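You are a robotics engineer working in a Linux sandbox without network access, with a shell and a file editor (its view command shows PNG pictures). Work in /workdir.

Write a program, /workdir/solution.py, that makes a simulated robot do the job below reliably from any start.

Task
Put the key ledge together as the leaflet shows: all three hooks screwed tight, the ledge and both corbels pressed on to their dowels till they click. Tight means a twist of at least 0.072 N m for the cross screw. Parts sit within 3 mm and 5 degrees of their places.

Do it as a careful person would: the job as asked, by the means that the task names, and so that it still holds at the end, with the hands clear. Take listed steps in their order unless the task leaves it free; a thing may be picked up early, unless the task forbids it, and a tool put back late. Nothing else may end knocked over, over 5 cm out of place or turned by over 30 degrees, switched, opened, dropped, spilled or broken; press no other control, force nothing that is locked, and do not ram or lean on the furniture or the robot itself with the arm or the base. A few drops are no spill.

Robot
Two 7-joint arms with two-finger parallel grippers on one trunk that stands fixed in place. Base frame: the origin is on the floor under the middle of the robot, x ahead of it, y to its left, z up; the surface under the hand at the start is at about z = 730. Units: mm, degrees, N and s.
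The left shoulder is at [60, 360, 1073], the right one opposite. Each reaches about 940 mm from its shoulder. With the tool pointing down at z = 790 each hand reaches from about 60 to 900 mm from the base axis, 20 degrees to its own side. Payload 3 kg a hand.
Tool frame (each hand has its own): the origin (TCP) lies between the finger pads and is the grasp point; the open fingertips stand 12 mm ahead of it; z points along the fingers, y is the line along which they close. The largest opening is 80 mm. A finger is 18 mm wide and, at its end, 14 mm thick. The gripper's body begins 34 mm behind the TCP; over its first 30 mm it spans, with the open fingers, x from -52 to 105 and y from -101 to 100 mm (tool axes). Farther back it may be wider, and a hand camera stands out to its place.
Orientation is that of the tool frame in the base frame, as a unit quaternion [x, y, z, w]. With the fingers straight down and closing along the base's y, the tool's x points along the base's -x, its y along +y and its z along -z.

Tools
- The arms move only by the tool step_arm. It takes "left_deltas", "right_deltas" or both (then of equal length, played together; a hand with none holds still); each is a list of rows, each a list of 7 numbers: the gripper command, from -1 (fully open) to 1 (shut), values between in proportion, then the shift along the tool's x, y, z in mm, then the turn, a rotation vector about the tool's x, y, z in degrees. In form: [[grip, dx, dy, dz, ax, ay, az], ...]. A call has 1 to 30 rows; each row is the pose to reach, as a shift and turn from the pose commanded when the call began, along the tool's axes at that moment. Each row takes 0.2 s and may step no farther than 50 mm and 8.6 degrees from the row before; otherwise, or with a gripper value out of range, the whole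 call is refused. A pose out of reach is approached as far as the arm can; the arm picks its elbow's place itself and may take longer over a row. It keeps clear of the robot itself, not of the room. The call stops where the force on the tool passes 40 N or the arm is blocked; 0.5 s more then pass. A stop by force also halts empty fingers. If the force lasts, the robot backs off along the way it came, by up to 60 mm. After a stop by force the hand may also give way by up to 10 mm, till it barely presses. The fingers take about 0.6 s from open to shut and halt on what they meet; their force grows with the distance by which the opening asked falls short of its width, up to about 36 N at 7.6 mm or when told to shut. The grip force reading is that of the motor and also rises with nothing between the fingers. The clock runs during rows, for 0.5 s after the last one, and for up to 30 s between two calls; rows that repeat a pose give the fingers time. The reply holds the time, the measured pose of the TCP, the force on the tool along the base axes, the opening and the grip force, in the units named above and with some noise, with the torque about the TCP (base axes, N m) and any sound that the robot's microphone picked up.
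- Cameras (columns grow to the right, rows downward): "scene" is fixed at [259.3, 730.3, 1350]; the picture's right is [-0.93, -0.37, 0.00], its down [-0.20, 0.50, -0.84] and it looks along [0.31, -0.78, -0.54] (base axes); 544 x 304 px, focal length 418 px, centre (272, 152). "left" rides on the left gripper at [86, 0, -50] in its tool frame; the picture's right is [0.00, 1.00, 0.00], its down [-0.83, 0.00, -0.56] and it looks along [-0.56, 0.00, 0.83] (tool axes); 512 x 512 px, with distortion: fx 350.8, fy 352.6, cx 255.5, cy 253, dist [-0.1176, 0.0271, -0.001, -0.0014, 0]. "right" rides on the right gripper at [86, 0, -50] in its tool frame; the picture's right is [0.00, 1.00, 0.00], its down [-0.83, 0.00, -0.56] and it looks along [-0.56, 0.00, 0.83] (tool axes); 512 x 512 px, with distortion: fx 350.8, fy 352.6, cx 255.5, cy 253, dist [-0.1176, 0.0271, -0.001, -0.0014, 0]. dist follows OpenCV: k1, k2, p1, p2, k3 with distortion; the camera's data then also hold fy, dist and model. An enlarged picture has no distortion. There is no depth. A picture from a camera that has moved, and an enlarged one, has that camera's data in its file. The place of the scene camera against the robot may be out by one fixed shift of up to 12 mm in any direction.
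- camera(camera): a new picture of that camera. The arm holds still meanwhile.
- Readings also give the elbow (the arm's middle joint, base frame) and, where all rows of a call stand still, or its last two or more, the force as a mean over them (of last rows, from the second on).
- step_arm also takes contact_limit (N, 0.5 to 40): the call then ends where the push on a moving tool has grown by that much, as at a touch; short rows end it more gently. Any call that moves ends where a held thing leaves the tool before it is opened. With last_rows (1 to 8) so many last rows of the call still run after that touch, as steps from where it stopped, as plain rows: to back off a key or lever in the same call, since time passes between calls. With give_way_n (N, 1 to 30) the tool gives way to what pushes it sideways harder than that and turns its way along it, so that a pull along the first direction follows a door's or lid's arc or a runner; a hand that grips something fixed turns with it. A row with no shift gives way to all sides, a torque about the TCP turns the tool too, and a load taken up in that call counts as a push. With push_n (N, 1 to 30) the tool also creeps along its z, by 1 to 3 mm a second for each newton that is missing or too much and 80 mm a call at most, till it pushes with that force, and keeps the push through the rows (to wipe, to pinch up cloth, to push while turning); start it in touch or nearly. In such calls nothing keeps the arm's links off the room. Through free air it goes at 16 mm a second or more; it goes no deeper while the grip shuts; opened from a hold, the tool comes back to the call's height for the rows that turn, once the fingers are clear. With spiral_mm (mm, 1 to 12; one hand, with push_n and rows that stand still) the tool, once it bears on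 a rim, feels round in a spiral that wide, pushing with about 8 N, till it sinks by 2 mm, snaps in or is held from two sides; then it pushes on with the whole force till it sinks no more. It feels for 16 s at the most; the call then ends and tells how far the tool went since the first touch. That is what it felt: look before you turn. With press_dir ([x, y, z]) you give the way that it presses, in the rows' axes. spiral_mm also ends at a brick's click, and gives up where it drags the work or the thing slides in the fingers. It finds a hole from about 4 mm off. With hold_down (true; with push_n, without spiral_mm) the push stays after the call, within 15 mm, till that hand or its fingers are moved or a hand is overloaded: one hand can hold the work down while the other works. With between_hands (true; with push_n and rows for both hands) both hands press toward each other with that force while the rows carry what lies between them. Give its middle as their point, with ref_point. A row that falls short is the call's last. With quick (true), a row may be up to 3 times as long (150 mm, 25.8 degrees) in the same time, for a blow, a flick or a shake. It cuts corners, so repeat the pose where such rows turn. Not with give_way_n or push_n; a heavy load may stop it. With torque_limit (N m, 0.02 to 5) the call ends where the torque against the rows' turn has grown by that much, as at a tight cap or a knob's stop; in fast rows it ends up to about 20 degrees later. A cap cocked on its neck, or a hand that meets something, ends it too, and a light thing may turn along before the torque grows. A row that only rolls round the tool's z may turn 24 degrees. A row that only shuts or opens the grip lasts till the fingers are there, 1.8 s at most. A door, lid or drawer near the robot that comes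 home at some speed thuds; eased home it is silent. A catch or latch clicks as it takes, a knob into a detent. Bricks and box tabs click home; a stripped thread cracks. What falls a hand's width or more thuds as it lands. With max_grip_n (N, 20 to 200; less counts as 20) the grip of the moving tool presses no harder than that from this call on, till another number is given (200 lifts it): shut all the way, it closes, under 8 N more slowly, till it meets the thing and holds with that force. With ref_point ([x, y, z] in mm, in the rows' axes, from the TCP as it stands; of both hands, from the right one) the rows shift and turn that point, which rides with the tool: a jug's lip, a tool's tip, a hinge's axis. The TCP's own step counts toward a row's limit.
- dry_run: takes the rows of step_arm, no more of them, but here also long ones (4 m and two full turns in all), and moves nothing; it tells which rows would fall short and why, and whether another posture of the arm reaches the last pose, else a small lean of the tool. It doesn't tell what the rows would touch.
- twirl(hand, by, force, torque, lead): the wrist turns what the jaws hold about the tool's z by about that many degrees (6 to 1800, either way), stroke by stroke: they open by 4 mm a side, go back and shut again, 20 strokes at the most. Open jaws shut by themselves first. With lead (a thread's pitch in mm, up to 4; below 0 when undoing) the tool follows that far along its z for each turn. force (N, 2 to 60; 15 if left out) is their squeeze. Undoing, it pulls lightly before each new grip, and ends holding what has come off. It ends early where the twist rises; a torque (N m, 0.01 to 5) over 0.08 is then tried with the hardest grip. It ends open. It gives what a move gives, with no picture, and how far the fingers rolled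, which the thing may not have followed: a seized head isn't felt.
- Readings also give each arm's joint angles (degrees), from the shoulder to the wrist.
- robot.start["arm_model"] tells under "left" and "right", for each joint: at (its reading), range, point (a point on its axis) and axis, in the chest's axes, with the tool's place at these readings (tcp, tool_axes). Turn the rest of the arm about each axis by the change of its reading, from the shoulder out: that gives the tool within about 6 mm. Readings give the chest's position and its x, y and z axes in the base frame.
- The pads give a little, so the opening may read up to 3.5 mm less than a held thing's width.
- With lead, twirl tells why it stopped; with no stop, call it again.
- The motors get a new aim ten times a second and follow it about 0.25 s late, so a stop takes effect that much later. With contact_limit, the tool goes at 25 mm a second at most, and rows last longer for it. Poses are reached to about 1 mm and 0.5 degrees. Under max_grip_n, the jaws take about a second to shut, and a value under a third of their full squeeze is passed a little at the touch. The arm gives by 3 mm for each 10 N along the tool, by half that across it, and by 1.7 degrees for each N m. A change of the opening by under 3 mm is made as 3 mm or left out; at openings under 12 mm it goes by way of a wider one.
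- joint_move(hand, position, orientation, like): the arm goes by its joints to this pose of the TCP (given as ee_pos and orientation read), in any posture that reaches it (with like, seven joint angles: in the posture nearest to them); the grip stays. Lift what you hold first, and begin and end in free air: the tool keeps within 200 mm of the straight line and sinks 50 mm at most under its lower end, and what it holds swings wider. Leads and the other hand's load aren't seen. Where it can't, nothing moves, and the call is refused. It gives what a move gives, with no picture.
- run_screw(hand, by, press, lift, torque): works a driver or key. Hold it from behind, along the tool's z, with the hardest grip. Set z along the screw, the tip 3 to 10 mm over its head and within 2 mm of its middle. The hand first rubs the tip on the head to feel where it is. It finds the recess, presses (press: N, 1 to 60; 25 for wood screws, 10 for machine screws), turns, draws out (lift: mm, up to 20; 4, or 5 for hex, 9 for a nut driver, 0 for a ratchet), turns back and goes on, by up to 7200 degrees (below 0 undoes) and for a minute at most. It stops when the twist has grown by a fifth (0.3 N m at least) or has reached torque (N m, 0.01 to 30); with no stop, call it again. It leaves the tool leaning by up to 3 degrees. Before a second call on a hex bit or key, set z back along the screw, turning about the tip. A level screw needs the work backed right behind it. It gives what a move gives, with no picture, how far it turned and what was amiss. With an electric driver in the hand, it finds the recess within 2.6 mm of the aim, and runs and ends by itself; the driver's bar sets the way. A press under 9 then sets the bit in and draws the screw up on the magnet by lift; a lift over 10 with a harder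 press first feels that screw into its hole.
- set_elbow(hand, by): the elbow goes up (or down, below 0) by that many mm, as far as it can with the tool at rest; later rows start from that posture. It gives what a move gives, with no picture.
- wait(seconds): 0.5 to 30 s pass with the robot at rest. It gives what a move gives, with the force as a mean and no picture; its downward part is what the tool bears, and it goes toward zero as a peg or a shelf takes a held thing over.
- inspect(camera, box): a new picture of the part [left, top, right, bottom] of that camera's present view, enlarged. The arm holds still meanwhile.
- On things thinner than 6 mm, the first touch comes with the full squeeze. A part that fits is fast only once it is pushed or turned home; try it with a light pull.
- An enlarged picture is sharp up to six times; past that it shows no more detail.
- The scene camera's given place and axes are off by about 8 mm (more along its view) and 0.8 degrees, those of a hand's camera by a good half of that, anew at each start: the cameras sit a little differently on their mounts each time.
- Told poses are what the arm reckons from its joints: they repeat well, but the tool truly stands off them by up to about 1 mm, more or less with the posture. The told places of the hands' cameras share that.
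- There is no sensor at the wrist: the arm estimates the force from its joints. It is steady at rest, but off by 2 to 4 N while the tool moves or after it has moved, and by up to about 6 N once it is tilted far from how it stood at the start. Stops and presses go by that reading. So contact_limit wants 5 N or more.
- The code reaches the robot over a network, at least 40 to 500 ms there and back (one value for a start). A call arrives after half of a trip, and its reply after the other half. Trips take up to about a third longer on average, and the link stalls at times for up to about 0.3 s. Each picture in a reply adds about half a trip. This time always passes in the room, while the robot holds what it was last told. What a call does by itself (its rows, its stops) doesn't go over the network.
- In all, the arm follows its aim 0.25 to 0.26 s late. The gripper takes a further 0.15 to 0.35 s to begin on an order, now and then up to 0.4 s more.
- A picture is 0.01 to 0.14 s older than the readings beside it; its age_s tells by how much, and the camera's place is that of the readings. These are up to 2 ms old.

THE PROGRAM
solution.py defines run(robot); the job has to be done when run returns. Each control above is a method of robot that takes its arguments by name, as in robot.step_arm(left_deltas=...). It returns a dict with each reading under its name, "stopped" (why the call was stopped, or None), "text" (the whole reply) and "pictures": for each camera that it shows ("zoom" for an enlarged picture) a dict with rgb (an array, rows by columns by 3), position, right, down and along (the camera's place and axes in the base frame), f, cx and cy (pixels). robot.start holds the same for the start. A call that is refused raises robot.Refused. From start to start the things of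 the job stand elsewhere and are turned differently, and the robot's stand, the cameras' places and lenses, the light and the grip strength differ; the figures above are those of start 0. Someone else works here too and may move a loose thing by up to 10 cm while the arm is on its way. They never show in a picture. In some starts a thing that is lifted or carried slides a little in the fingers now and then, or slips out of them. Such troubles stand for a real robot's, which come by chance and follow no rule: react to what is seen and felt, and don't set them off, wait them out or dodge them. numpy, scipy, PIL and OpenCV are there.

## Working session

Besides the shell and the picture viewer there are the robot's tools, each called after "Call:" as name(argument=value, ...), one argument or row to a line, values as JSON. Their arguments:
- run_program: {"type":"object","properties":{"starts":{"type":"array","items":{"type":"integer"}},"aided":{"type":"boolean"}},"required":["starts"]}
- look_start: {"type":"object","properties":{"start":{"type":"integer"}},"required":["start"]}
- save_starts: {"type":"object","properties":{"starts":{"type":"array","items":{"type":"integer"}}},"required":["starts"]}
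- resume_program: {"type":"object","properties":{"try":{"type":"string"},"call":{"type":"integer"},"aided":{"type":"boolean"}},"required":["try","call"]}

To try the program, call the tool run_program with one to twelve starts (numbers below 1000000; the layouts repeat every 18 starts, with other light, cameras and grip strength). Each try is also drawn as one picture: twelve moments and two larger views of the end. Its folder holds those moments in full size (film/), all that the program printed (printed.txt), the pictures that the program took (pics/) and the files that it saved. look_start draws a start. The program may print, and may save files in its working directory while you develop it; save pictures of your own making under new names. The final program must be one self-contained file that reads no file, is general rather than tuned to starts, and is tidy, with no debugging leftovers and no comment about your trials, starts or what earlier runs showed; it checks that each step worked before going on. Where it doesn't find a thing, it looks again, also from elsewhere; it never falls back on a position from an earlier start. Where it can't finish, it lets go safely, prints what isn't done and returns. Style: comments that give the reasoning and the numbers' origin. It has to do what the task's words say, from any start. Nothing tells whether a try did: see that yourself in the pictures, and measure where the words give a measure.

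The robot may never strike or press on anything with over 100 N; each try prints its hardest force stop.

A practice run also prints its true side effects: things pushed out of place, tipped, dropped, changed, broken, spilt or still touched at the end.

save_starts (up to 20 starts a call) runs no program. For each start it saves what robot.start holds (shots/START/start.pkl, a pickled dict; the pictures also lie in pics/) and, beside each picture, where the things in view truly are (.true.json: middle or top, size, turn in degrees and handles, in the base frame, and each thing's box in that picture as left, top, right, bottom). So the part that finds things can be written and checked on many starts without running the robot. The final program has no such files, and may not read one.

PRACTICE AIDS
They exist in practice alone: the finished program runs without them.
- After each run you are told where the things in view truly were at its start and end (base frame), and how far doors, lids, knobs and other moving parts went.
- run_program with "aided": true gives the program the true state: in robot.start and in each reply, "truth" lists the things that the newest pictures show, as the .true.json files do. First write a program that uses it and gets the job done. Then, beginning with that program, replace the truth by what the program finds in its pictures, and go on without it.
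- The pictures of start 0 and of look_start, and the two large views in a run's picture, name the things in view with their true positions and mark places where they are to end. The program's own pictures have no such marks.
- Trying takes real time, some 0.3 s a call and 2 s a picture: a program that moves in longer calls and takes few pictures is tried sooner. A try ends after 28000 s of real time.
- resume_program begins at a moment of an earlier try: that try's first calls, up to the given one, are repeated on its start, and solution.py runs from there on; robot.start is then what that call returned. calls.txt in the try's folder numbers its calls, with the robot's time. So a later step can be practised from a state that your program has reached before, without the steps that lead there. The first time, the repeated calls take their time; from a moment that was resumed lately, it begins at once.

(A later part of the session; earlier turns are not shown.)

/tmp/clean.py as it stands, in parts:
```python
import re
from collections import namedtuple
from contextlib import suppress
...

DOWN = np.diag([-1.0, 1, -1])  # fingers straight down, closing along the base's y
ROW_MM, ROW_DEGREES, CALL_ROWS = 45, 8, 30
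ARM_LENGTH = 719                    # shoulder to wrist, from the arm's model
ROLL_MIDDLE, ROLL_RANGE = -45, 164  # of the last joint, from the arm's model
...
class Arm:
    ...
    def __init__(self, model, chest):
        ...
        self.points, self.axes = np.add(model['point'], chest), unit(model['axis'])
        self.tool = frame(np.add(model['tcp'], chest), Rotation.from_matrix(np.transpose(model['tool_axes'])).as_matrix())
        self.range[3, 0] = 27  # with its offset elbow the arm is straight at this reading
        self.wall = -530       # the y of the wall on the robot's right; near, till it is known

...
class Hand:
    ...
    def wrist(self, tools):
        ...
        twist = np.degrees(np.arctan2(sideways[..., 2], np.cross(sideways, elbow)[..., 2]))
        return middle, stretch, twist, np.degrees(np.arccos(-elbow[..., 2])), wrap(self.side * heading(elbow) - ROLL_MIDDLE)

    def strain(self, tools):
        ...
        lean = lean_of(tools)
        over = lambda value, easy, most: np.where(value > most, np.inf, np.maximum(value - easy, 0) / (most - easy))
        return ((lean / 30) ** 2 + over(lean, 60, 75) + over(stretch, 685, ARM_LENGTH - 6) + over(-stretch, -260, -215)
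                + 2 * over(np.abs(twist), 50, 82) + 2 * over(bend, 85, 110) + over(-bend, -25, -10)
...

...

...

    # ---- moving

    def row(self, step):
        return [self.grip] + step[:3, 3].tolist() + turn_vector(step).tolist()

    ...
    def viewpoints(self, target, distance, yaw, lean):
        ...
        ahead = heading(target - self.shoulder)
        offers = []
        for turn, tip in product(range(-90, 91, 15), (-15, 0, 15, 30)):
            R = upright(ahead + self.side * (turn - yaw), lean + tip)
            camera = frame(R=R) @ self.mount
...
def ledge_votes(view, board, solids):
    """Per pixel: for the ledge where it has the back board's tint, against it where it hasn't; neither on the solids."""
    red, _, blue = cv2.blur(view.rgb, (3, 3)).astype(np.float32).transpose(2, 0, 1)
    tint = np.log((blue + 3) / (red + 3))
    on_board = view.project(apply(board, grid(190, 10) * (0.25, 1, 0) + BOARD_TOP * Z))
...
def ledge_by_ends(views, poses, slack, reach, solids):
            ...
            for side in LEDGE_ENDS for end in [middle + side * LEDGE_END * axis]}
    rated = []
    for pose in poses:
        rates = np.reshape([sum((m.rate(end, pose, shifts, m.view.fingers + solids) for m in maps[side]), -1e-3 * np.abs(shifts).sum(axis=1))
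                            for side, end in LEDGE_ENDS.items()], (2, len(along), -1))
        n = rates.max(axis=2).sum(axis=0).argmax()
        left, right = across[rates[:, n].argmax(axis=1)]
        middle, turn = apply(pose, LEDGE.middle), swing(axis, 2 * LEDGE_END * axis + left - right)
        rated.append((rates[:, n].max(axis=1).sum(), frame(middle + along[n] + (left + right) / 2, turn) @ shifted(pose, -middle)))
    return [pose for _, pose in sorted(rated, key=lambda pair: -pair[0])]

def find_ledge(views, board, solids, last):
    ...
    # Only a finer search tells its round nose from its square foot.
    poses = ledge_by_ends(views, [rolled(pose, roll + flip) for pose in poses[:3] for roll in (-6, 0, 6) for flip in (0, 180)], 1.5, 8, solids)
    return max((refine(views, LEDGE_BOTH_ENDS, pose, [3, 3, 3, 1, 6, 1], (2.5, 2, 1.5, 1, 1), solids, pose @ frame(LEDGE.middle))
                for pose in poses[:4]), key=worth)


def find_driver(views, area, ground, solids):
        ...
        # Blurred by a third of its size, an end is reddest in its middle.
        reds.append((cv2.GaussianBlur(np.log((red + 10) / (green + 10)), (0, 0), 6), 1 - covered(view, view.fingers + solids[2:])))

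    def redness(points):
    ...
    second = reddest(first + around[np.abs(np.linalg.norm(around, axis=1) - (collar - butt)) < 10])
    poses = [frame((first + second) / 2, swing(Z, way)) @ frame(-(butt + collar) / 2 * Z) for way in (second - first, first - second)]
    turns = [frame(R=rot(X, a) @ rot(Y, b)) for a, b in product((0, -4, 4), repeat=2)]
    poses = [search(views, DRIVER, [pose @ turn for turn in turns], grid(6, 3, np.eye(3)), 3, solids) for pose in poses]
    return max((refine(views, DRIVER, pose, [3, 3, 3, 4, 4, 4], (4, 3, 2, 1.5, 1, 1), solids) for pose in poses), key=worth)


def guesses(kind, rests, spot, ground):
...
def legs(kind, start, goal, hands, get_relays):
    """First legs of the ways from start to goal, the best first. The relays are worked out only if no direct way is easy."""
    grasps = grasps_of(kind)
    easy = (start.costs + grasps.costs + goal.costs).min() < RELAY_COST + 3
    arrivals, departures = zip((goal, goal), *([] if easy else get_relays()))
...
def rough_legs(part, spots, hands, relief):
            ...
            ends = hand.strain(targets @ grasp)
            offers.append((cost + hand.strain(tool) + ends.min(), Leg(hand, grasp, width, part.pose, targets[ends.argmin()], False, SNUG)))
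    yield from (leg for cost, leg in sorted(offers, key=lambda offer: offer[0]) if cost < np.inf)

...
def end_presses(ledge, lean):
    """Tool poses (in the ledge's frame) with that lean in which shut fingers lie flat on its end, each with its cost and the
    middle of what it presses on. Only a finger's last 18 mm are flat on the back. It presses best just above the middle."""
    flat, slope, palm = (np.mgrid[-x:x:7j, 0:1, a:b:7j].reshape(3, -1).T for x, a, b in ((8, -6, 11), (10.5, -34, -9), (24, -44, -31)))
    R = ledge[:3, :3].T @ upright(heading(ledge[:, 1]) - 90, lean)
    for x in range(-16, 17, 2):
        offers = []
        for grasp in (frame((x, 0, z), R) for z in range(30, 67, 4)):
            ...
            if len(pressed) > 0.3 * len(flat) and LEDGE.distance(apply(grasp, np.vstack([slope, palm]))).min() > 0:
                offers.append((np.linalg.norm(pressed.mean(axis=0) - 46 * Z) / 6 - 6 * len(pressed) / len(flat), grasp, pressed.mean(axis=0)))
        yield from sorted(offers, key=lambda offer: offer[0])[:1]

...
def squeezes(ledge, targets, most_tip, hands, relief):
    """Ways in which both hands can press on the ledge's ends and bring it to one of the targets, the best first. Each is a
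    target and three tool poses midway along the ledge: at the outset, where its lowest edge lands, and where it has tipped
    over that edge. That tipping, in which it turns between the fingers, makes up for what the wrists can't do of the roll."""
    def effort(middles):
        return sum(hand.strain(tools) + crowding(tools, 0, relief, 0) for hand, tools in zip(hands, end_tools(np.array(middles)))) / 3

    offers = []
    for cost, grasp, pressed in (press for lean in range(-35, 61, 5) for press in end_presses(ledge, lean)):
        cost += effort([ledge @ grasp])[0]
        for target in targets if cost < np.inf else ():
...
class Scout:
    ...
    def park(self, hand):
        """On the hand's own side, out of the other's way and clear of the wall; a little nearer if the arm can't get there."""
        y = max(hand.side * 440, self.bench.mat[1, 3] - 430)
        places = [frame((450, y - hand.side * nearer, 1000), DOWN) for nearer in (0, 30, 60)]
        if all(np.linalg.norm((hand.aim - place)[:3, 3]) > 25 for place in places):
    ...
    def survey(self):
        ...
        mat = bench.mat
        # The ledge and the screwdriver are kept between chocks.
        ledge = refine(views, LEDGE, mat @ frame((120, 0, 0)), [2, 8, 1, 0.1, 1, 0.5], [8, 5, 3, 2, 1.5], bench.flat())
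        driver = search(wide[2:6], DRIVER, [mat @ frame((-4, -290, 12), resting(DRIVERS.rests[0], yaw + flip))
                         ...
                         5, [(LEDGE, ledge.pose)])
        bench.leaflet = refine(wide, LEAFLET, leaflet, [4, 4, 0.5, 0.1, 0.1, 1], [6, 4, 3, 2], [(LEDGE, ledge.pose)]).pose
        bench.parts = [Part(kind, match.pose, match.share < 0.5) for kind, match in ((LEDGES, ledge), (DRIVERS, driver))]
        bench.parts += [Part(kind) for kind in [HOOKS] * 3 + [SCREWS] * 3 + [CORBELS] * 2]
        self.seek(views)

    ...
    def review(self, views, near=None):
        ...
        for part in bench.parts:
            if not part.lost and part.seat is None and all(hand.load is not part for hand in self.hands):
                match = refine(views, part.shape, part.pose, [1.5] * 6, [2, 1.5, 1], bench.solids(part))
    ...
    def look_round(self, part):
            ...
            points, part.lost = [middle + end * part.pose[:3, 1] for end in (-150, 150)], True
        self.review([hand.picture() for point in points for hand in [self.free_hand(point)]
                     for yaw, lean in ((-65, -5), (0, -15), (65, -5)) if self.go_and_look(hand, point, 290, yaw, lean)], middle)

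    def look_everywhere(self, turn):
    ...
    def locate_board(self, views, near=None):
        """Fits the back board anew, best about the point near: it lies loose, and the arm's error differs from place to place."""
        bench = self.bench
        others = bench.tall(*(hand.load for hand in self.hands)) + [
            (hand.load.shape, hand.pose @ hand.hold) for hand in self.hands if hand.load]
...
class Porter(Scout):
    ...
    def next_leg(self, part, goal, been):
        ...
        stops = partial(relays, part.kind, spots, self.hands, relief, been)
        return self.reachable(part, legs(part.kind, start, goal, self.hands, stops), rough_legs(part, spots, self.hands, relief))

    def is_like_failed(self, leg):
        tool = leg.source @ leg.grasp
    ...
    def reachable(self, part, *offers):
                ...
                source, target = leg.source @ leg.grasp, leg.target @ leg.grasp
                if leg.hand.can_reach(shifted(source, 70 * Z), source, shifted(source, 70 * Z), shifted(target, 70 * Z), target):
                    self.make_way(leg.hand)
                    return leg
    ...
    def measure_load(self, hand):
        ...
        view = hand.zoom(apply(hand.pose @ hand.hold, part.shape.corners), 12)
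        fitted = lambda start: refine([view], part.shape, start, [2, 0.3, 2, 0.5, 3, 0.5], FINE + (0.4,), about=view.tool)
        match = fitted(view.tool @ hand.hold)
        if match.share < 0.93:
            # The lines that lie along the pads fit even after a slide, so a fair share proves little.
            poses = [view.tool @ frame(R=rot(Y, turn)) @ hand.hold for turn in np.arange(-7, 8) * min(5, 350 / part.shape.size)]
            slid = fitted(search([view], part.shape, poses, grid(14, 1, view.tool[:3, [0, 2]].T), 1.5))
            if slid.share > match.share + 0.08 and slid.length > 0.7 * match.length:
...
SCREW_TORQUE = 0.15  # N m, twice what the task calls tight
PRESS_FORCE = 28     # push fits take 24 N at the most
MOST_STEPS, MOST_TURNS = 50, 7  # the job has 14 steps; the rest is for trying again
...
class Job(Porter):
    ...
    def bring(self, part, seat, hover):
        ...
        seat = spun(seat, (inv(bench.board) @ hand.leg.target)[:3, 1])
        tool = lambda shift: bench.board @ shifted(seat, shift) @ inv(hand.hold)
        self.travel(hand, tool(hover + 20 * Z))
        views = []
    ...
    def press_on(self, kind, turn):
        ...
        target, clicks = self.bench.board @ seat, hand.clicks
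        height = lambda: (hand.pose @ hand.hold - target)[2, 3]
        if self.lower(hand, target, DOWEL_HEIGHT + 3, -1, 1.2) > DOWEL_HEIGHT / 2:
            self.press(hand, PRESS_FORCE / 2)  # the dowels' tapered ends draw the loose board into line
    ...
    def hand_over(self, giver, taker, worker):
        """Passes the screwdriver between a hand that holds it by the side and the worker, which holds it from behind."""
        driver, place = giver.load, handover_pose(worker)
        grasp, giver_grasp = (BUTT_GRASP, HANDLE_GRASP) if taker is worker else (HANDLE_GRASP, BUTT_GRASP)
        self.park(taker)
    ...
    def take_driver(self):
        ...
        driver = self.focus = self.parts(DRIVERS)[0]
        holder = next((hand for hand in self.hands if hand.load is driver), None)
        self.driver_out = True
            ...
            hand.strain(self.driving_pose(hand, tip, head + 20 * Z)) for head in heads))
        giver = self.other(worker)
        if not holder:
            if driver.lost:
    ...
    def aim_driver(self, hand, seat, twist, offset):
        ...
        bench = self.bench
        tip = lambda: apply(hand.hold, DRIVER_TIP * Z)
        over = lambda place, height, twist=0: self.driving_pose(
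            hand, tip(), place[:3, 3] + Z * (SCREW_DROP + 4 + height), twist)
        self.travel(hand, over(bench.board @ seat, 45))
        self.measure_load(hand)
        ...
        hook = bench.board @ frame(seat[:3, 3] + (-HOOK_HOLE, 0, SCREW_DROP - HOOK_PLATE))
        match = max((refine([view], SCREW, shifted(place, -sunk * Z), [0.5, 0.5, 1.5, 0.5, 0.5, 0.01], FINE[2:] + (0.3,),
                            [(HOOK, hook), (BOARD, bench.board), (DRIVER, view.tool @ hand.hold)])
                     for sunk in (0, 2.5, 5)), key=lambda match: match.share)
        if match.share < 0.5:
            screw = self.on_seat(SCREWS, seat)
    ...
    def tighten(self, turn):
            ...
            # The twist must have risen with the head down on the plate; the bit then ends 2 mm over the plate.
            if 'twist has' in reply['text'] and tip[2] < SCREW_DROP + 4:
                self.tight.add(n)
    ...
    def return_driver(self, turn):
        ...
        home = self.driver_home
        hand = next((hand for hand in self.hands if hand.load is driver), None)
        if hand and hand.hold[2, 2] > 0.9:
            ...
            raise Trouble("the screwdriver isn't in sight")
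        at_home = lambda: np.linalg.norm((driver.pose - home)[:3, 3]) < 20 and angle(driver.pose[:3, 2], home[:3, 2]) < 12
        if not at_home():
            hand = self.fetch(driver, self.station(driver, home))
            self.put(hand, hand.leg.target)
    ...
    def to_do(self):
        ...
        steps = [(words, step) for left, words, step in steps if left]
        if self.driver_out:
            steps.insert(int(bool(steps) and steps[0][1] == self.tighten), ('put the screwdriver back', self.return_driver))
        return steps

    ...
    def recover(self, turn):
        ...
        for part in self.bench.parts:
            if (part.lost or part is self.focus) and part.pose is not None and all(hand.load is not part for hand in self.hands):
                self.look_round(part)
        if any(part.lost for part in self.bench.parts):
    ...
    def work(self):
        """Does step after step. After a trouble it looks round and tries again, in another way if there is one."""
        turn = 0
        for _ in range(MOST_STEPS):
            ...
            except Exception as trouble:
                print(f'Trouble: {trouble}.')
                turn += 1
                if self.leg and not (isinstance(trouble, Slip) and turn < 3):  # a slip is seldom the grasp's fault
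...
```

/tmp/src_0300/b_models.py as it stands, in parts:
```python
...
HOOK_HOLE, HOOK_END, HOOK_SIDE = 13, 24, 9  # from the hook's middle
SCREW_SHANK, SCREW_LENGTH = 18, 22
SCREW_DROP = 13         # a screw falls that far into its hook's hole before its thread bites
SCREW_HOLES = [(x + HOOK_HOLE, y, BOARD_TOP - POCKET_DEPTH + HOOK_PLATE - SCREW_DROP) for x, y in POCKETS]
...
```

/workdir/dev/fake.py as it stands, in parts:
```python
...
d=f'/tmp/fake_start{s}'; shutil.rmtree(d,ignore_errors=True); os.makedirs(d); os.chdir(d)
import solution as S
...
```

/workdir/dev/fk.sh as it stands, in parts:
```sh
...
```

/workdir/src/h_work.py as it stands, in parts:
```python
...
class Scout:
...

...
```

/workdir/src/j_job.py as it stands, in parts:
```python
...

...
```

```bash
cd /workdir; cat > /tmp/e2.py <<'E'
exec(open('dev/ed.py').read())
A,D,F,G,H,I,J=[f'src/{n}.py' for n in 'a_geom d_hand f_find g_plan h_work i_carry j_job'.split()]
sub(A,'import re\n','''"""Puts the key ledge together in the leaflet's order: hooks, screws, corbels, ledge.

There is no depth, so every thing is a model of lines that is fitted to the edges in the hand
cameras' pictures. The cameras are first calibrated on the back board. Each part is measured again
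before it is gripped, in the hand and at its seat, and goes the last millimetres by touch. A part
that can't reach its seat in one grip is set down and taken anew. After any trouble the robot frees
its hands, looks for what has moved and tries again, in another way if there is one.

Poses are 4 x 4 matrices in the base frame; units are mm, degrees and N.
"""

import re
''')
sub(D,'''        self.tool = frame(np.add(model['tcp'], chest), Rotation.from_matrix(np.transpose(model['tool_axes'])).as_matrix())
''','''        axes = Rotation.from_matrix(np.transpose(model['tool_axes'])).as_matrix()
        self.tool = frame(np.add(model['tcp'], chest), axes)
''')
sub(D,'''        return middle, stretch, twist, np.degrees(np.arccos(-elbow[..., 2])), wrap(self.side * heading(elbow) - ROLL_MIDDLE)
''','''        bend = np.degrees(np.arccos(-elbow[..., 2]))
        return middle, stretch, twist, bend, wrap(self.side * heading(elbow) - ROLL_MIDDLE)
''')
sub(D,'''ROW_MM, ROW_DEGREES, CALL_ROWS = 45, 8, 30
''','''ROW_MM, ROW_DEGREES = 45, 8         # a little under what a row may step
CALL_ROWS = 30
''')
sub(D,'''DOWN = np.diag([-1.0, 1, -1])  # fingers''','''DOWN = np.diag([-1.0, 1, -1])       # fingers''')
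sub(D,'''        over = lambda value, easy, most: np.where(value > most, np.inf, np.maximum(value - easy, 0) / (most - easy))
        return ((lean''','''
        def over(value, easy, most):
            """From 0 to 1 between two limits; the second keeps a margin from the joint's range."""
            return np.where(value > most, np.inf, np.maximum(value - easy, 0) / (most - easy))

        return ((lean''')
sub(F,'''    """Per pixel: for the ledge where it has the back board's tint, against it where it hasn't; neither on the solids."""
''','''    """Per pixel: for the ledge where it has the back board's tint, against it where
    it hasn't, and neither on the solids."""
''')
sub(F,'''        rates = np.reshape([sum((m.rate(end, pose, shifts, m.view.fingers + solids) for m in maps[side]), -1e-3 * np.abs(shifts).sum(axis=1))
                            for side, end in LEDGE_ENDS.items()], (2, len(along), -1))
''','''        rates = np.reshape([sum((m.rate(end, pose, shifts, m.view.fingers + solids) for m in maps[side]), unseen)
                            for side, end in LEDGE_ENDS.items()], (2, len(along), -1))
''')
sub(F,'''    rated = []
    for pose in poses:
        rates = np.reshape''','''    rated, unseen = [], -1e-3 * np.abs(shifts).sum(axis=1)  # an end that no view shows stays where it is
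    for pose in poses:
        rates = np.reshape''')
sub(F,'''        rated.append((rates[:, n].max(axis=1).sum(), frame(middle + along[n] + (left + right) / 2, turn) @ shifted(pose, -middle)))
''','''        moved = frame(middle + along[n] + (left + right) / 2, turn) @ shifted(pose, -middle)
        rated.append((rates[:, n].max(axis=1).sum(), moved))
''')
sub(F,'''    poses = ledge_by_ends(views, [rolled(pose, roll + flip) for pose in poses[:3] for roll in (-6, 0, 6) for flip in (0, 180)], 1.5, 8, solids)
    return max((refine(views, LEDGE_BOTH_ENDS, pose, [3, 3, 3, 1, 6, 1], (2.5, 2, 1.5, 1, 1), solids, pose @ frame(LEDGE.middle))
                for pose in poses[:4]), key=worth)
''','''    poses = [rolled(pose, roll + flip) for pose in poses[:3] for roll in (-6, 0, 6) for flip in (0, 180)]
    return max((refine(views, LEDGE_BOTH_ENDS, pose, [3, 3, 3, 1, 6, 1], (2.5, 2, 1.5, 1, 1), solids,
                       pose @ frame(LEDGE.middle))
                for pose in ledge_by_ends(views, poses, 1.5, 8, solids)[:4]), key=worth)
''')
sub(F,'''        reds.append((cv2.GaussianBlur(np.log((red + 10) / (green + 10)), (0, 0), 6), 1 - covered(view, view.fingers + solids[2:])))
''','''        blurred = cv2.GaussianBlur(np.log((red + 10) / (green + 10)), (0, 0), 6)
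        reds.append((blurred, 1 - covered(view, view.fingers + solids[2:])))
''')
sub(F,'''    poses = [frame((first + second) / 2, swing(Z, way)) @ frame(-(butt + collar) / 2 * Z) for way in (second - first, first - second)]
''','''    poses = [frame((first + second) / 2, swing(Z, way)) @ frame(-(butt + collar) / 2 * Z)
             for way in (second - first, first - second)]
''')
sub(F,'''    return max((refine(views, DRIVER, pose, [3, 3, 3, 4, 4, 4], (4, 3, 2, 1.5, 1, 1), solids) for pose in poses), key=worth)
''','''    return max((refine(views, DRIVER, pose, [3, 3, 3, 4, 4, 4], (4, 3, 2, 1.5, 1, 1), solids) for pose in poses),
               key=worth)
''')
sub(G,'''    """First legs of the ways from start to goal, the best first. The relays are worked out only if no direct way is easy."""
''','''    """First legs of the ways from start to goal, the best first.
    The relays are worked out only if no direct way is easy."""
''')
sub(G,'''            offers.append((cost + hand.strain(tool) + ends.min(), Leg(hand, grasp, width, part.pose, targets[ends.argmin()], False, SNUG)))
''','''            leg = Leg(hand, grasp, width, part.pose, targets[ends.argmin()], False, SNUG)
            offers.append((cost + hand.strain(tool) + ends.min(), leg))
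''')
between(G,'''    """Tool poses (in the ledge's frame) with that lean''','''    R = ledge[:3, :3].T @ upright''','''    """Tool poses (in the ledge's frame) with that lean in which shut fingers lie flat on its end,
    each with its cost and the middle of what it presses on. Only a finger's last 18 mm are flat
    on the back. It presses best just above the ledge's middle."""
    flat, slope, palm = (np.mgrid[-x:x:7j, 0:1, a:b:7j].reshape(3, -1).T
                         for x, a, b in ((8, -6, 11), (10.5, -34, -9), (24, -44, -31)))
''')
sub(G,'''                offers.append((np.linalg.norm(pressed.mean(axis=0) - 46 * Z) / 6 - 6 * len(pressed) / len(flat), grasp, pressed.mean(axis=0)))
''','''                middle = pressed.mean(axis=0)
                offers.append((np.linalg.norm(middle - 46 * Z) / 6 - 6 * len(pressed) / len(flat), grasp, middle))
''')
between(G,'''    """Ways in which both hands can press''','''
    offers = []
    for cost, grasp, pressed in''','''    """Ways in which both hands can press on the ledge's ends and bring it to one of the targets, the best first.

    Each is a target and three tool poses midway along the ledge: at the outset, where its lowest
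    edge lands, and where it has tipped over that edge. That tipping, in which it turns between
    the fingers, makes up for what the wrists can't do of the roll."""
    def effort(middles):
        return sum(hand.strain(tools) + crowding(tools, 0, relief, 0)
                   for hand, tools in zip(hands, end_tools(np.array(middles)))) / 3
''')
sub(H,'''        """On the hand's own side, out of the other's way and clear of the wall; a little nearer if the arm can't get there."""
''','''        """On the hand's own side, out of the other's way and clear of the wall;
        a little nearer if the arm can't get there."""
''')
sub(H,'''        bench.leaflet = refine(wide, LEAFLET, leaflet, [4, 4, 0.5, 0.1, 0.1, 1], [6, 4, 3, 2], [(LEDGE, ledge.pose)]).pose
        bench.parts = [Part(kind, match.pose, match.share < 0.5) for kind, match in ((LEDGES, ledge), (DRIVERS, driver))]
''','''        bench.leaflet = refine(wide, LEAFLET, leaflet, [4, 4, 0.5, 0.1, 0.1, 1], [6, 4, 3, 2],
                               [(LEDGE, ledge.pose)]).pose
        bench.parts = [Part(LEDGES, ledge.pose, ledge.share < 0.5), Part(DRIVERS, driver.pose, driver.share < 0.5)]
''')
sub(H,'''        self.review([hand.picture() for point in points for hand in [self.free_hand(point)]
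                     for yaw, lean in ((-65, -5), (0, -15), (65, -5)) if self.go_and_look(hand, point, 290, yaw, lean)], middle)
''','''        views = [hand.picture() for point in points for hand in [self.free_hand(point)]
                 for yaw, lean in ((-65, -5), (0, -15), (65, -5)) if self.go_and_look(hand, point, 290, yaw, lean)]
        self.review(views, middle)
''')
sub(H,'''        """Fits the back board anew, best about the point near: it lies loose, and the arm's error differs from place to place."""
''','''        """Fits the back board anew, best about the point near: it lies
        loose, and the arm's error differs from place to place."""
''')
sub(H,'''        # The ledge and the screwdriver are kept between chocks.
''','''        # The ledge and the screwdriver are kept between the mat's chocks; if they aren't there, they count as lost.
''')
sub(I,'''        return self.reachable(part, legs(part.kind, start, goal, self.hands, stops), rough_legs(part, spots, self.hands, relief))
''','''        return self.reachable(part, legs(part.kind, start, goal, self.hands, stops),
                              rough_legs(part, spots, self.hands, relief))
''')
sub(I,'''                if leg.hand.can_reach(shifted(source, 70 * Z), source, shifted(source, 70 * Z), shifted(target, 70 * Z), target):
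''','''                over_source, over_target = shifted(source, 70 * Z), shifted(target, 70 * Z)
                if leg.hand.can_reach(over_source, source, over_source, over_target, target):
''')
sub(I,'''        fitted = lambda start: refine([view], part.shape, start, [2, 0.3, 2, 0.5, 3, 0.5], FINE + (0.4,), about=view.tool)
        match = fitted''','''        fitted = partial(refine, [view], part.shape,
                         slack=[2, 0.3, 2, 0.5, 3, 0.5], reaches=FINE + (0.4,), about=view.tool)
        match = fitted''')
sub(I,'''            poses = [view.tool @ frame(R=rot(Y, turn)) @ hand.hold for turn in np.arange(-7, 8) * min(5, 350 / part.shape.size)]
''','''            turns = np.arange(-7, 8) * min(5, 350 / part.shape.size)
            poses = [view.tool @ frame(R=rot(Y, turn)) @ hand.hold for turn in turns]
''')
sub(J,'''        """Passes the screwdriver between a hand that holds it by the side and the worker, which holds it from behind."""
''','''        """Passes the screwdriver between a hand that holds it by the
        side and the worker, which holds it from behind."""
''')
sub(J,'''        match = max((refine([view], SCREW, shifted(place, -sunk * Z), [0.5, 0.5, 1.5, 0.5, 0.5, 0.01], FINE[2:] + (0.3,),
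                            [(HOOK, hook), (BOARD, bench.board), (DRIVER, view.tool @ hand.hold)])
                     for sunk in (0, 2.5, 5)), key=lambda match: match.share)
''','''        others = [(HOOK, hook), (BOARD, bench.board), (DRIVER, view.tool @ hand.hold)]
        match = max((refine([view], SCREW, shifted(place, -sunk * Z), [0.5, 0.5, 1.5, 0.5, 0.5, 0.01],
                            FINE[2:] + (0.3,), others) for sunk in (0, 2.5, 5)), key=lambda match: match.share)
''')
sub(J,'''        at_home = lambda: np.linalg.norm((driver.pose - home)[:3, 3]) < 20 and angle(driver.pose[:3, 2], home[:3, 2]) < 12
        if not at_home():
''','''
        def at_home():
            """Well within the 50 mm and 30 degrees that the task allows."""
            return np.linalg.norm((driver.pose - home)[:3, 3]) < 20 and angle(driver.pose[:3, 2], home[:3, 2]) < 12

        if not at_home():
''')
sub(J,'''        if self.driver_out:
            steps.insert(int(bool(steps) and steps[0][1] == self.tighten), ('put the screwdriver back', self.return_driver))
''','''        if self.driver_out:  # it stays in the hand only while screws are being tightened
            in_use = bool(steps) and steps[0][1] == self.tighten
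            steps.insert(int(in_use), ('put the screwdriver back', self.return_driver))
''')
sub(J,'''            if (part.lost or part is self.focus) and part.pose is not None and all(hand.load is not part for hand in self.hands):
''','''            if (part.lost or part is self.focus) and part.pose is not None and not self.holder_of(part):
''')
sub(J,'''        giver = self.other(worker)
        if not holder:''','''        if not holder:''')
sub(J,"holder = next((hand for hand in self.hands if hand.load is driver), None)","holder = self.holder_of(driver)")
sub(J,"hand = next((hand for hand in self.hands if hand.load is driver), None)","hand = self.holder_of(driver)")
sub(H,"part.seat is None and all(hand.load is not part for hand in self.hands):","part.seat is None and not self.holder_of(part):")
sub(H,'''    # ---- moving

    def level_for''','''    def holder_of(self, part):
        return next((hand for hand in self.hands if hand.load is part), None)

    # ---- moving

    def level_for''')
sub(J,'''        tool = lambda shift: bench.board @ shifted(seat, shift) @ inv(hand.hold)
        self.travel''','''
        def tool(shift):
            return bench.board @ shifted(seat, shift) @ inv(hand.hold)

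        self.travel''')
sub(J,'''        height = lambda: (hand.pose @ hand.hold - target)[2, 3]
''','''
        def height():
            return (hand.pose @ hand.hold - target)[2, 3]

''')
sub(J,'''        tip = lambda: apply(hand.hold, DRIVER_TIP * Z)
        over = lambda place, height, twist=0: self.driving_pose(
            hand, tip(), place[:3, 3] + Z * (SCREW_DROP + 4 + height), twist)
''','''
        def over(place, height, twist=0):
            point = place[:3, 3] + Z * (SCREW_DROP + SCREW_HEAD + height)
            return self.driving_pose(hand, apply(hand.hold, DRIVER_TIP * Z), point, twist)

''')
sub(J,"'tip', tip(), view","'tip', apply(hand.hold, DRIVER_TIP * Z), view")
sub(J,"tip[2] < SCREW_DROP + 4:","tip[2] < SCREW_DROP + SCREW_HEAD:")
sub('src/b_models.py','''SCREW_SHANK, SCREW_LENGTH = 18, 22
''','''SCREW_SHANK, SCREW_HEAD = 18, 4
SCREW_LENGTH = SCREW_SHANK + SCREW_HEAD
''')
sub(J,'''        """Does step after step. After a trouble it looks round and tries again, in another way if there is one."""
''','''        """Does step after step. After a trouble it looks round and tries again;
        each step is told the number of that turn, so that it can try another way."""
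''')
sub(J,'''                print(f'Trouble: {trouble}.')
''','''                print(f'Trouble while trying to {self.to_do()[0][0] if self.to_do() else "finish"}: {trouble}.')
''')
sub(J,'''PRESS_FORCE = 28     # push''','''PRESS_FORCE = 28     # N; push''')
E
python3 /tmp/e2.py; python3 dev/clean.py /tmp/clean.py; awk 'length>120' /tmp/clean.py; grep -n "= lambda" /tmp/clean.py; dev/mk.sh dev/j1.py dev/x2.py; time dev/fk.sh "0" "2"
```

```text
used once: []
unused in press_home {'turn'}
unused in tighten {'turn'}
unused in return_driver {'turn'}
undefined: set()
2525 lines; 0 long
1609:        find = lambda: next(chain(self.routes(hand, goal), self.routes(hand, goal, LEEWAY - 1)), None)
1671:            board = lambda x, start=self.bench.board: shifted(start @ frame(R=rot(Z, x[9])), x[6:9])
1672:            mount = lambda x, start=hand.mount: start @ nudge(x)
2443:        loose = lambda kind: sum(part.seat is None for part in self.parts(kind))
   18 t168 TROUBLE the hook isn't at its seat 
   20 t231 TROUBLE the hook isn't at its seat 
   23 t291 TROUBLE the hook isn't at its seat 
   26 t355 TROUBLE the hook isn't at its seat 
   28 t416 TROUBLE the hook isn't at its seat 
   30 t492 TROUBLE the hook isn't at its seat 
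   33 t558 TROUBLE the hook isn't at its seat 
   36 t632 TROUBLE the hook isn't down in its pocket 
   36 end; robot time 642.1 cpu 36
Not done: set 3 hook(s) into the pockets; put 3 screw(s) in; tighten 3 screw(s); press 2 corbel(s) on; press the ledge on.
2 FAKE END [('l', [120.0, 0.0, 0.0]), ('s', [-4.0, -290.0, 12.0]), ('h', [-96.0, 300.0, 0.0]), ('h', [-26.0, 97.0, 16.0]), ('h', [-170.0, 46.0, 0.0]), ('s', [-150.0, 190.0, 0.0]), ('s', [-117.0, 58.0, 0.0]), ('s', [-151.0, -193.0, 0.0]), ('c', [56.0, 265.0, 0.0]), ('c', [-28.0, 351.0, 0.0])]
   21 t249 TROUBLE the hook isn't at its seat 
   24 t313 TROUBLE the hook isn't at its seat 
   26 t374 TROUBLE the hook isn't at its seat 
   29 t437 TROUBLE the hook isn't at its seat 
   31 t497 TROUBLE the hook isn't down in its pocket 
   33 t555 TROUBLE the hook isn't at its seat 
   36 t622 TROUBLE the hook isn't at its seat 
   39 t691 TROUBLE the hook isn't down in its pocket 
   39 end; robot time 700.9 cpu 39
Not done: set 1 hook(s) into the pockets; put 3 screw(s) in; tighten 3 screw(s); press 2 corbel(s) on; press the ledge on.
0 FAKE END [('l', [120.0, 0.0, 0.0]), ('s', [-4.0, -290.0, 12.0]), ('h', [-24.0, 0.0, 16.0]), ('h', [-24.0, 95.0, 16.0]), ('h', [-27.0, -98.0, 16.0]), ('s', [-51.0, 287.0, 0.0]), ('s', [-91.0, -29.0, 0.0]), ('s', [-151.0, -128.0, 0.0]), ('c', [56.0, 265.0, 0.0]), ('c', [98.0, 326.0, 0.0])]
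real	0m39.413s
user	1m14.208s
sys	0m0.684s
```

```bash
cd /workdir; grep -n -i "hook" dev/fake.py | cut -c1-260
```

```text
21:        for k,n in ((HOOKS,3),(SCREWS,3),(CORBELS,2)):
35:            if np.linalg.norm((f.B@seat-p)[:2,3])<(5 if k is HOOKS else 2.5): return (apply(p,k.shape.corners)[:,2].min() if k is HOOKS else p[2,3])-(f.B@seat)[2,3]
44:        if th[0] is HOOKS and th[1][2,2]>.96: th[1]=min([frame(th[1][:3,3],swing(th[1][:3,2],Z)@th[1][:3,:3])]+[shifted(f.B@s_,Z) for s_ in SEATS[HOOKS] if np.linalg.norm((f.B@s_-th[1])[:2,3])<3],key=lambda p:p[2,3])
```

```bash
cd /workdir; sed -i '44s/\[:2,3\])<3\]/[:2,3])<4.8]/' dev/fake.py; time dev/fk.sh "0" "2"; time dev/fk.sh "3" "10"
```

```text
   47 end; robot time 1069.4 cpu 47
The key ledge is put together.
0 FAKE END [('l', [50.0, 1.0, 32.0]), ('s', [-4.0, -291.0, 14.0]), ('h', [-24.0, 0.0, 16.0]), ('h', [-24.0, 95.0, 16.0]), ('h', [-24.0, -95.0, 16.0]), ('s', [-11.0, 95.0, 2.0]), ('s', [-11.0, -0.0, 2.0]), ('s', [-11.0, -95.0, 2.0]), ('c', [12.0, -173.0, 19.0]), ('c', [14.0, 171.0, 19.0])]
   47 end; robot time 1086.4 cpu 47
The key ledge is put together.
2 FAKE END [('l', [51.0, 2.0, 32.0]), ('s', [-3.0, -290.0, 13.0]), ('h', [-24.0, 0.0, 16.0]), ('h', [-24.0, 95.0, 16.0]), ('h', [-24.0, -95.0, 16.0]), ('s', [-12.0, 95.0, 2.0]), ('s', [-11.0, 0.0, 2.0]), ('s', [-12.0, -95.0, 2.0]), ('c', [13.0, -171.0, 19.0]), ('c', [12.0, 172.0, 19.0])]
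   37 end; robot time 1032.9 cpu 36
The key ledge is put together.
3 FAKE END [('l', [51.0, -0.0, 19.0]), ('s', [-5.0, -290.0, 13.0]), ('h', [-24.0, 95.0, 16.0]), ('h', [-24.0, -95.0, 16.0]), ('h', [-24.0, 0.0, 16.0]), ('s', [-11.0, 95.0, 2.0]), ('s', [-11.0, -95.0, 2.0]), ('s', [-11.0, -0.0, 2.0]), ('c', [12.0, 171.0, 19.0]), ('c', [14.0, -172.0, 19.0])]
   55 end; robot time 1201.4 cpu 55
The key ledge is put together.
10 FAKE END [('l', [52.0, 0.0, 19.0]), ('s', [-3.0, -291.0, 13.0]), ('h', [-24.0, 0.0, 16.0]), ('h', [-24.0, -95.0, 16.0]), ('h', [-24.0, 95.0, 16.0]), ('s', [-12.0, 95.0, 2.0]), ('s', [-11.0, -95.0, 2.0]), ('s', [-11.0, -0.0, 2.0]), ('c', [13.0, 172.0, 19.0]), ('c', [13.0, -172.0, 19.0])]
real	0m47.474s
user	1m32.060s
sys	0m1.142s

real	0m55.857s
user	1m30.551s
sys	0m1.164s
```

```bash
cd /workdir; tail -22 /tmp/fake_start0/log.txt | cut -c1-200; grep -n "snap\|click" dev/fake.py | cut -c1-250; grep -h -i "heard\|snap\|click" runs/029_start4[0-9]/log.txt | sed 's/.*\] //' | cut -c1-220 | sort | uniq -c | sort -rn | head; grep -h "pressed" runs/029_start*/log.txt | cut -c1-100 | head -40
```

```text
   44 t1019 pressed [ 0.   -0.   -0.31] [0. 0. 0.] 1 
   44    FAKE dropped corbel [  12.47 -172.77   19.  ] [ 0.01 -0.    1.  ]
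   44 t1022 DONE press the ledge on 
   46 t1022 leg right True 6 16 0.22 0.51 [-0.  0. 54.] 
   46 t1028 sight ledge [ 0.54 -0.11 -0.03] [-0.03  0.02  0.09] 0.99 #61
   46 t1035 gripped right 15.80 16 [ 0.  0. -0.] lean 0.00 [0. 0. 0.] 
   46 t1040 board [-1.32  0.36 -1.2 ] 0.27 0.99 288.00 
   46 t1040 load ledge [ 0.02 -0.01 -1.08] [-0.   -1.19 -0.07] 0.97 15.80 #62
   46 t1043 board [-0.3   0.06 -0.23] 0.23 0.96 564.00 
   46 t1043 load ledge [ 0.02 -0.03 -1.09] [-0.01 -1.14 -0.07] 0.98 15.80 #63
   46   [392 step_arm t=1049.8] stopped: contact
   46 t1050 lowered [-0.   0.  13.6] [0. 0. 0.] 
   46   [394 step_arm t=1055.8] stopped: contact
   46 t1056 nudged 13.60 
   46   [395 step_arm t=1057.1] sound: a click | stopped: contact
   46 t1057 spiralled 13.60 
   46 t1057 pressed [-0.   0.  13.6] [0. 0. 0.] 1 
   46    FAKE dropped ledge [49.61  0.98 31.55] [0.01 0.   1.  ]
   46 t1060 DONE all 
   47 t1064 elbow right [2] [ -7.43  53.96  46.69  84.52 -43.09  59.89 -40.92] 
   47 t1065    now [ 20.54  42.41   8.44  86.81  -7.6   50.86 -58.67] 
   47 end; robot time 1069.4 cpu 47
29:        r=dict(stopped=stopped,heard='snap'*('click' in text),text=text+(f'stopped: {stopped}' if stopped else ''),time=round(f.t,1),pictures=pictures)
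59:                    h.T=shifted(h.T,-f.floor(h.thing)*Z); h.thing[1]=h.T@h.rel; return f.reply('contact',text='sound: a click\n'*bool(push_n or (contact_limit or 0)>20))
      5 heard: snap | stopped in row 14 (right hand): the force on the tool changed by as much as was asked
      4 heard: snap | stopped in row 16 (right hand): the force on the tool changed by as much as was asked
      2 heard: snap | stopped in row 17 (left hand): the force on the tool changed by as much as was asked
      2 heard: snap | stopped in row 16 (left hand): the force on the tool changed by as much as was asked
      2 heard: snap | stopped in row 14 (left hand): the force on the tool changed by as much as was asked
      1 | heard: snap | stopped in row 3 (right hand): it sank and bears again, or is held from two sides; the commanded pose is now the measured one
      1 heard: snap | stopped in row 21 (right hand): the force on the tool changed by as much as was asked
      1 heard: snap | stopped in row 21 (left hand): the force on the tool changed by as much as was asked
      1 heard: snap | stopped in row 15 (right hand): the force on the tool changed by as much as was asked
      1 heard: snap | stopped in row 15 (left hand): the force on the tool changed by as much as was asked
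 2424 t1548 pressed [0.18 0.13 0.26] [-0.9  0.3  2.2] 1 
 2474 t1598 pressed [0.54 0.2  0.05] [-1.8 -0.3  1.9] 1 
 2520 t1642 pressed [ 0.25  0.13 -0.01] [-3.2  2.1  0.3] 1 
 2289 t1463 pressed [0.33 0.05 0.42] [-1.7  1.   1.4] 1 
 2339 t1514 pressed [ 1.33  0.1  -0.73] [-0.3 -1.8  2.9] 1 
 2388 t1562 pressed [ 0.58 -1.1  -0.25] [-2.1 -4.4  0.9] 1 
 1952 t1212 pressed [ 0.26 -0.22  0.26] [ 0.1  0.5 -2.1] 1 
 2115 t1313 pressed [-0.23  0.04  0.48] [-0.7 -0.9  0.4] 1 
 2163 t1356 pressed [-0.52  0.21 -0.5 ] [-3.8 -0.7 -1.3] 1 
 2380 t1441 pressed [-0.26  0.28  0.27] [ 0.3 -0.6 -0.4] 1 
 2532 t1585 pressed [0.89 0.19 0.15] [-0.9 -0.5  4. ] 1 
 2576 t1632 pressed [-0.38  1.   -0.06] [-1.7  0.1  0.2] 1 
 2305 t1565 pressed [ 0.5   0.   -0.04] [-0.1  0.2  1. ] 1 
 2423 t1698 pressed [0.1  0.18 0.42] [-2.2  1.5  1.3] 1 
 2479 t1750 pressed [0.98 0.43 1.83] [-2.5  1.7  1.6] 0 
 2515 t1789 pressed home 1 
 2125 t1339 pressed [ 0.79 -0.    0.16] [ 1.8  2.3 -0.4] 1 
 2220 t1435 pressed [0.24 0.01 0.01] [-1.   0.4  0.9] 1 
 2267 t1485 pressed [-0.06  0.32 -0.76] [-3.6 -1.5 -0.2] 1 
 2568 t1552 pressed [ 0.4  -0.09 -0.56] [-0.6 -0.6 -1.2] 1 
 2614 t1598 pressed [ 2.04  0.01 -0.51] [ 0.2 -0.6  3.2] 1 
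 2658 t1643 pressed [-0.2   0.32 -0.73] [ 0.8  1.7 -1.4] 1 
 2317 t1451 pressed [ 0.66 -0.51 -0.13] [-1.5 -0.8  0.3] 1 
 2361 t1495 pressed [ 0.93 -0.88 -0.36] [-1.6 -0.4  0.6] 1 
 2405 t1540 pressed [0.63 0.2  1.65] [-1.4  1.1  1.1] 0 
 2438 t1578 pressed home 1 
 3061 t2233 pressed [-0.02 -0.05  0.21] [0.8 2.  1.3] 1 
 3120 t2299 pressed [0.19 0.15 0.66] [-2.9 -3.9  0.9] 1 
 3181 t2357 pressed [ 0.24 -0.13  2.58] [-4.5 -3.6  2.5] 0 
 3210 t2393 pressed home 1 
 2633 t1903 pressed [ 0.56 -0.33  0.15] [ 1.6 -1.3  0. ] 1 
 2680 t1958 pressed [ 0.75 -0.1   0.32] [-1.4  2.1  3.3] 1 
 2731 t2016 pressed [0.61 0.84 0.26] [-0.4  2.7  0.3] 1 
```

```bash
cd /workdir; cat > /tmp/e3.py <<'E'
exec(open('dev/ed.py').read())
A,D,F,G,H,I,J=[f'src/{n}.py' for n in 'a_geom d_hand f_find g_plan h_work i_carry j_job'.split()]
sub(J,'''        self.release(hand, 45)
        if hand.clicks == clicks:
            misfit = self.misfit(hand, part, seat, (2, 2, 3, 2, 2, 2))
            if misfit[2, 3] > 4.5 or abs(misfit[0, 3]) > 3 or turn_between(misfit, frame()) > 4:
                raise Trouble(f"the {kind.name} isn't on its dowels")
            self.silent[part] = 0
''','''        down = height() < 3
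        self.release(hand, 45)
        if hand.clicks == clicks or not down:
            misfit = self.misfit(hand, part, seat, (2, 2, 3, 2, 2, 2))
            if misfit[2, 3] > 4.5 or abs(misfit[0, 3]) > 3 or turn_between(misfit, frame()) > 4:
                raise Trouble(f"the {kind.name} isn't on its dowels")
        if hand.clicks == clicks:
            self.silent[part] = 0
''')
sub(J,'''MOST_STEPS, MOST_TURNS = 50, 7  # the job has 14 steps; the rest is for trying again
''','''# The job has 14 steps and takes some 1500 s; the rest is for trying again.
MOST_STEPS, MOST_TURNS, MOST_SECONDS = 50, 7, 3600
''')
between(J,'''        turn = 0
        for _ in range(MOST_STEPS):''','''                DEBUG('TROUBLE\'''','''        turn, began = 0, self.now
        for _ in range(MOST_STEPS):
            if turn > MOST_TURNS or self.now - began > MOST_SECONDS or not self.to_do():
                break
            try:
                if turn and self.bench and self.bench.parts:
                    self.recover(turn)
                self.leg = None
                words, step = self.to_do()[0]
                print(f'{self.now:.0f} s: {words}')
                step(turn)
                turn, self.failed = 0, []
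                DEBUG('DONE', self.to_do()[0][0] if self.to_do() else 'all')
            except Exception as trouble:
                print(f'Trouble: {trouble}.')
''')
sub(J,'''        loose = lambda kind: sum(part.seat is None for part in self.parts(kind))
        steps = [(loose(HOOKS), f'set {loose(HOOKS)} hook(s) into the pockets', self.mount_hook),
                 (loose(SCREWS), f'put {loose(SCREWS)} screw(s) in', self.insert_screw),
''','''        hooks, screws, corbels, ledges = (sum(part.seat is None for part in self.parts(kind)) for kind in SEATS)
        steps = [(hooks, f'set {hooks} hook(s) into the pockets', self.mount_hook),
                 (screws, f'put {screws} screw(s) in', self.insert_screw),
''')
sub(J,'''(loose(CORBELS), f'press {loose(CORBELS)} corbel(s) on\'''','''(corbels, f'press {corbels} corbel(s) on\'''')
sub(J,"(loose(LEDGES), 'press","(ledges, 'press")
sub(H,'''        find = lambda: next(chain(self.routes(hand, goal), self.routes(hand, goal, LEEWAY - 1)), None)
        route = find()''','''        def find():
            return next(chain(self.routes(hand, goal), self.routes(hand, goal, LEEWAY - 1)), None)

        route = find()''')
sub(H,'''        readings = dict(robot.start)
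        self.hands = self.left, self.right = [Hand(robot, name, readings) for name in ('left', 'right')]
        self.bench = None
''','''        self.readings = dict(robot.start)  # the newest, shared by both hands
        self.hands = self.left, self.right = [Hand(robot, name, self.readings) for name in ('left', 'right')]
        self.bench = None

    @property
    def now(self):
        return float(self.readings['time'])
''')
E
python3 /tmp/e3.py; python3 - <<'E'
import pickle
s=pickle.load(open('/workdir/shots/0/start.pkl','rb')); print(s.keys(), repr(s['time']))
E
sed -i '35s/else 2.5/else 3.5/' dev/fake.py; dev/mk.sh dev/j1.py dev/x2.py; time dev/fk.sh "0" "6" | cut -c1-330; sed -n '/def work/,$p' src/j_job.py; cat dev/fake.py | tail -22 | cut -c1-200
```

```text
dict_keys(['stopped', 'text', 'time', 'left_ee_pos', 'left_orientation', 'left_force', 'left_torque', 'left_finger_gap', 'left_finger_force', 'left_joint angles', 'left_elbow', 'right_ee_pos', 'right_orientation', 'right_force', 'right_torque', 'right_finger_gap', 'right_finger_force', 'right_joint angles', 'right_elbow', 'chest position', 'chest axes', 'pictures', 'arm_model']) 0.0
160 s: set 2 hook(s) into the pockets
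206 s: set 1 hook(s) into the pockets
249 s: put 3 screw(s) in
298 s: put 2 screw(s) in
344 s: put 1 screw(s) in
390 s: tighten 3 screw(s)
579 s: tighten 2 screw(s)
721 s: tighten 1 screw(s)
863 s: put the screwdriver back
908 s: press 2 corbel(s) on
951 s: press 1 corbel(s) on
1022 s: press the ledge on
The key ledge is put together.
0 FAKE END [('l', [50.0, 1.0, 19.0]), ('s', [-4.0, -291.0, 14.0]), ('h', [-24.0, 0.0, 16.0]), ('h', [-24.0, 95.0, 16.0]), ('h', [-24.0, -95.0, 16.0]), ('s', [-11.0, 95.0, 2.0]), ('s', [-11.0, -0.0, 2.0]), ('s', [-11.0, -95.0, 2.0]), ('c', [12.0, -173.0, 19.0]), ('c', [14.0, 171.0, 19.0])]
167 s: set 2 hook(s) into the pockets
211 s: set 1 hook(s) into the pockets
261 s: put 3 screw(s) in
307 s: put 2 screw(s) in
353 s: put 1 screw(s) in
400 s: tighten 3 screw(s)
625 s: tighten 2 screw(s)
768 s: tighten 1 screw(s)
910 s: put the screwdriver back
994 s: press 2 corbel(s) on
1069 s: press 1 corbel(s) on
1115 s: press the ledge on
The key ledge is put together.
6 FAKE END [('l', [52.0, 0.0, 19.0]), ('s', [-3.0, -290.0, 13.0]), ('h', [-24.0, 0.0, 16.0]), ('h', [-24.0, 95.0, 16.0]), ('h', [-24.0, -95.0, 16.0]), ('s', [-11.0, 95.0, 2.0]), ('s', [-11.0, -95.0, 2.0]), ('s', [-12.0, -0.0, 2.0]), ('c', [12.0, -173.0, 19.0]), ('c', [14.0, 171.0, 19.0])]
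    def work(self):
        """Does step after step. After a trouble it looks round and tries again;
        each step is told the number of that turn, so that it can try another way."""
        turn, began = 0, self.now
        for _ in range(MOST_STEPS):
            if turn > MOST_TURNS or self.now - began > MOST_SECONDS or not self.to_do():
                break
            try:
                if turn and self.bench and self.bench.parts:
                    self.recover(turn)
                self.leg = None
                words, step = self.to_do()[0]
                print(f'{self.now:.0f} s: {words}')
                step(turn)
                turn, self.failed = 0, []
                DEBUG('DONE', self.to_do()[0][0] if self.to_do() else 'all')
            except Exception as trouble:
                print(f'Trouble: {trouble}.')
                DEBUG('TROUBLE', trouble, trouble=trouble)
                turn += 1
                if self.leg and not (isinstance(trouble, Slip) and turn < 3):  # a slip is seldom the grasp's fault
                    self.failed.append(self.leg)

    def clear_away(self):
        """Leaves the hands empty and clear of the work, whether the job is done or not."""
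        if self.bench is None:
            return
        for _ in range(3):
            with suppress(Exception):
                self.free_hands()
                if any(hand.load for hand in self.hands):
                    self.return_driver(0)
                for hand in self.hands:
                    self.park(hand)
                return


def run(robot):
    job = Job(robot)
    job.work()
    job.clear_away()
    left = [words for words, _ in job.to_do()] + [f'no click was heard from a {part.kind.name}' for part in job.silent]
    print('Not done: ' + '; '.join(left) + '.' if left else 'The key ledge is put together.')
    def run_screw(f,hand,**kw):
        f.t+=60; tip=apply(f.h[hand].thing[1],DRIVER_TIP*Z); th=min(f.things,key=lambda t:np.linalg.norm(t[1][:3,3]-tip)+100*(t[0] is not SCREWS)); log('   FAKE tip',tip-th[1][:3,3])
        low=738+20-18; th[1][2,3]=max(low,th[1][2,3]-3); h=f.h[hand]; h.T=shifted(h.T,Z*(th[1][2,3]+19-tip[2])); h.thing[1]=h.T@h.rel
        return f.reply(FAKE_TIGHT if th[1][2,3]==low else None,text='turned: 800\n')
    def camera(f,camera,box=None):
        h=f.h[camera]; C=h.T@h.mount; p={**f.start['pictures'][camera],'position':C[:3,3],'right':C[:3,0],'down':C[:3,1],'along':C[:3,2]}; f.t+=.3
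        if box:
            k=512/(box[2]-box[0]); p.update(f=p['f']*k,fy=p['fy']*k,cx=(p['cx']-box[0])*k,cy=(p['cy']-box[1])*k,dist=np.zeros(5))
        im=p['rgb']=np.full((512,512,3),(200,170,120),np.uint8); v=View(p,h.T,h.mount,h.g)
        m=np.mgrid[0:512,0:512][::-1].reshape(2,-1).T[::1]; m=np.stack(np.meshgrid(np.arange(0,512,4),np.arange(0,512,4)),-1).reshape(-1,2)
        q=apply(inv(f.B),v.on_level(m,738)); blue=((q[:,0]>-157)&(q[:,0]<147)&(abs(q[:,1])<337)).reshape(128,128)
        w=cv2.GaussianBlur(cv2.resize(blue.astype(np.float32),(512,512)),(0,0),14 if box else 3)[...,None]; im[:]=im*(1-w)+w*np.array((110,130,190))
        items=f.fixed+[(k.shape,p_) for k,p_ in f.things]
        for sh,po in items+[(PADS[a],h.T@frame(a*h.g/2*Y)) for a in (1,-1)]:
            pts,tan=v.visible(sh,po,[o for o in items if o[1] is not po and o[0] is not MAT and np.linalg.norm(o[1][:3,3]-po[:3,3])<(o[0].size+sh.size)/2+60]+v.fingers if sh.pieces else ())
            e=np.stack([apply(po,pts+k*sh.spacing*tan) for k in (-.5,.5)],1)
            if len(e): cv2.polylines(im,list(np.rint(v.project(e)*16).astype(np.int32)),False,(30,30,30),1,cv2.LINE_AA,4)
        return f.reply(pictures={'zoom' if box else camera:p})
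    def inspect(f,camera,box): return f.camera(camera,box)
FAKE_TIGHT='the twist has grown'
f=Fake(); S.run(f)
print(s,'FAKE END',[(k.name[0],(p[:3,3]-f.B[:3,3]).round().tolist()) for k,p in f.things]); os.system('grep -E "TROUBLE|Error|BUG|^ +[0-9]+ end" log.txt | cut -c1-200')
real	0m42.414s
user	1m20.318s
sys	0m0.979s
```

```bash
cd /workdir; head -12 dev/fake.py | cut -c1-200; python3 dev/clean.py; python3 -c "import solution"; grep -n -i "start [0-9]\|trial\|earlier\|debug\|open(\|pickle" solution.py | grep -v "hand.open\|giver.open\|taker.open\|def open"; sed -e 's/^import solution as S/import solution as S\nlog=lambda *a:None/' dev/fake.py > /tmp/fake_clean.py
```

```text
# crude offline stand-in for the robot, to catch logic errors: python3 dev/fake.py START [slip_at_call ...]
import sys, os, json, pickle, shutil
sys.path.insert(0,'/workdir'); s=int(sys.argv[1]); SLIPS=[int(a) for a in sys.argv[2:]]
d=f'/tmp/fake_start{s}'; shutil.rmtree(d,ignore_errors=True); os.makedirs(d); os.chdir(d)
import solution as S
from solution import *
rng=np.random.default_rng(s)
def truth(s):
    p=f'/workdir/runs/022_start{s}/views.pkl'
    if os.path.exists(p): return pickle.load(open(p,'rb'))['truth']
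    seen={}
    for c in ['scene','left','right']:
used once: []
unused in press_home {'turn'}
unused in tighten {'turn'}
unused in return_driver {'turn'}
undefined: set()
2536 lines; 0 long
```

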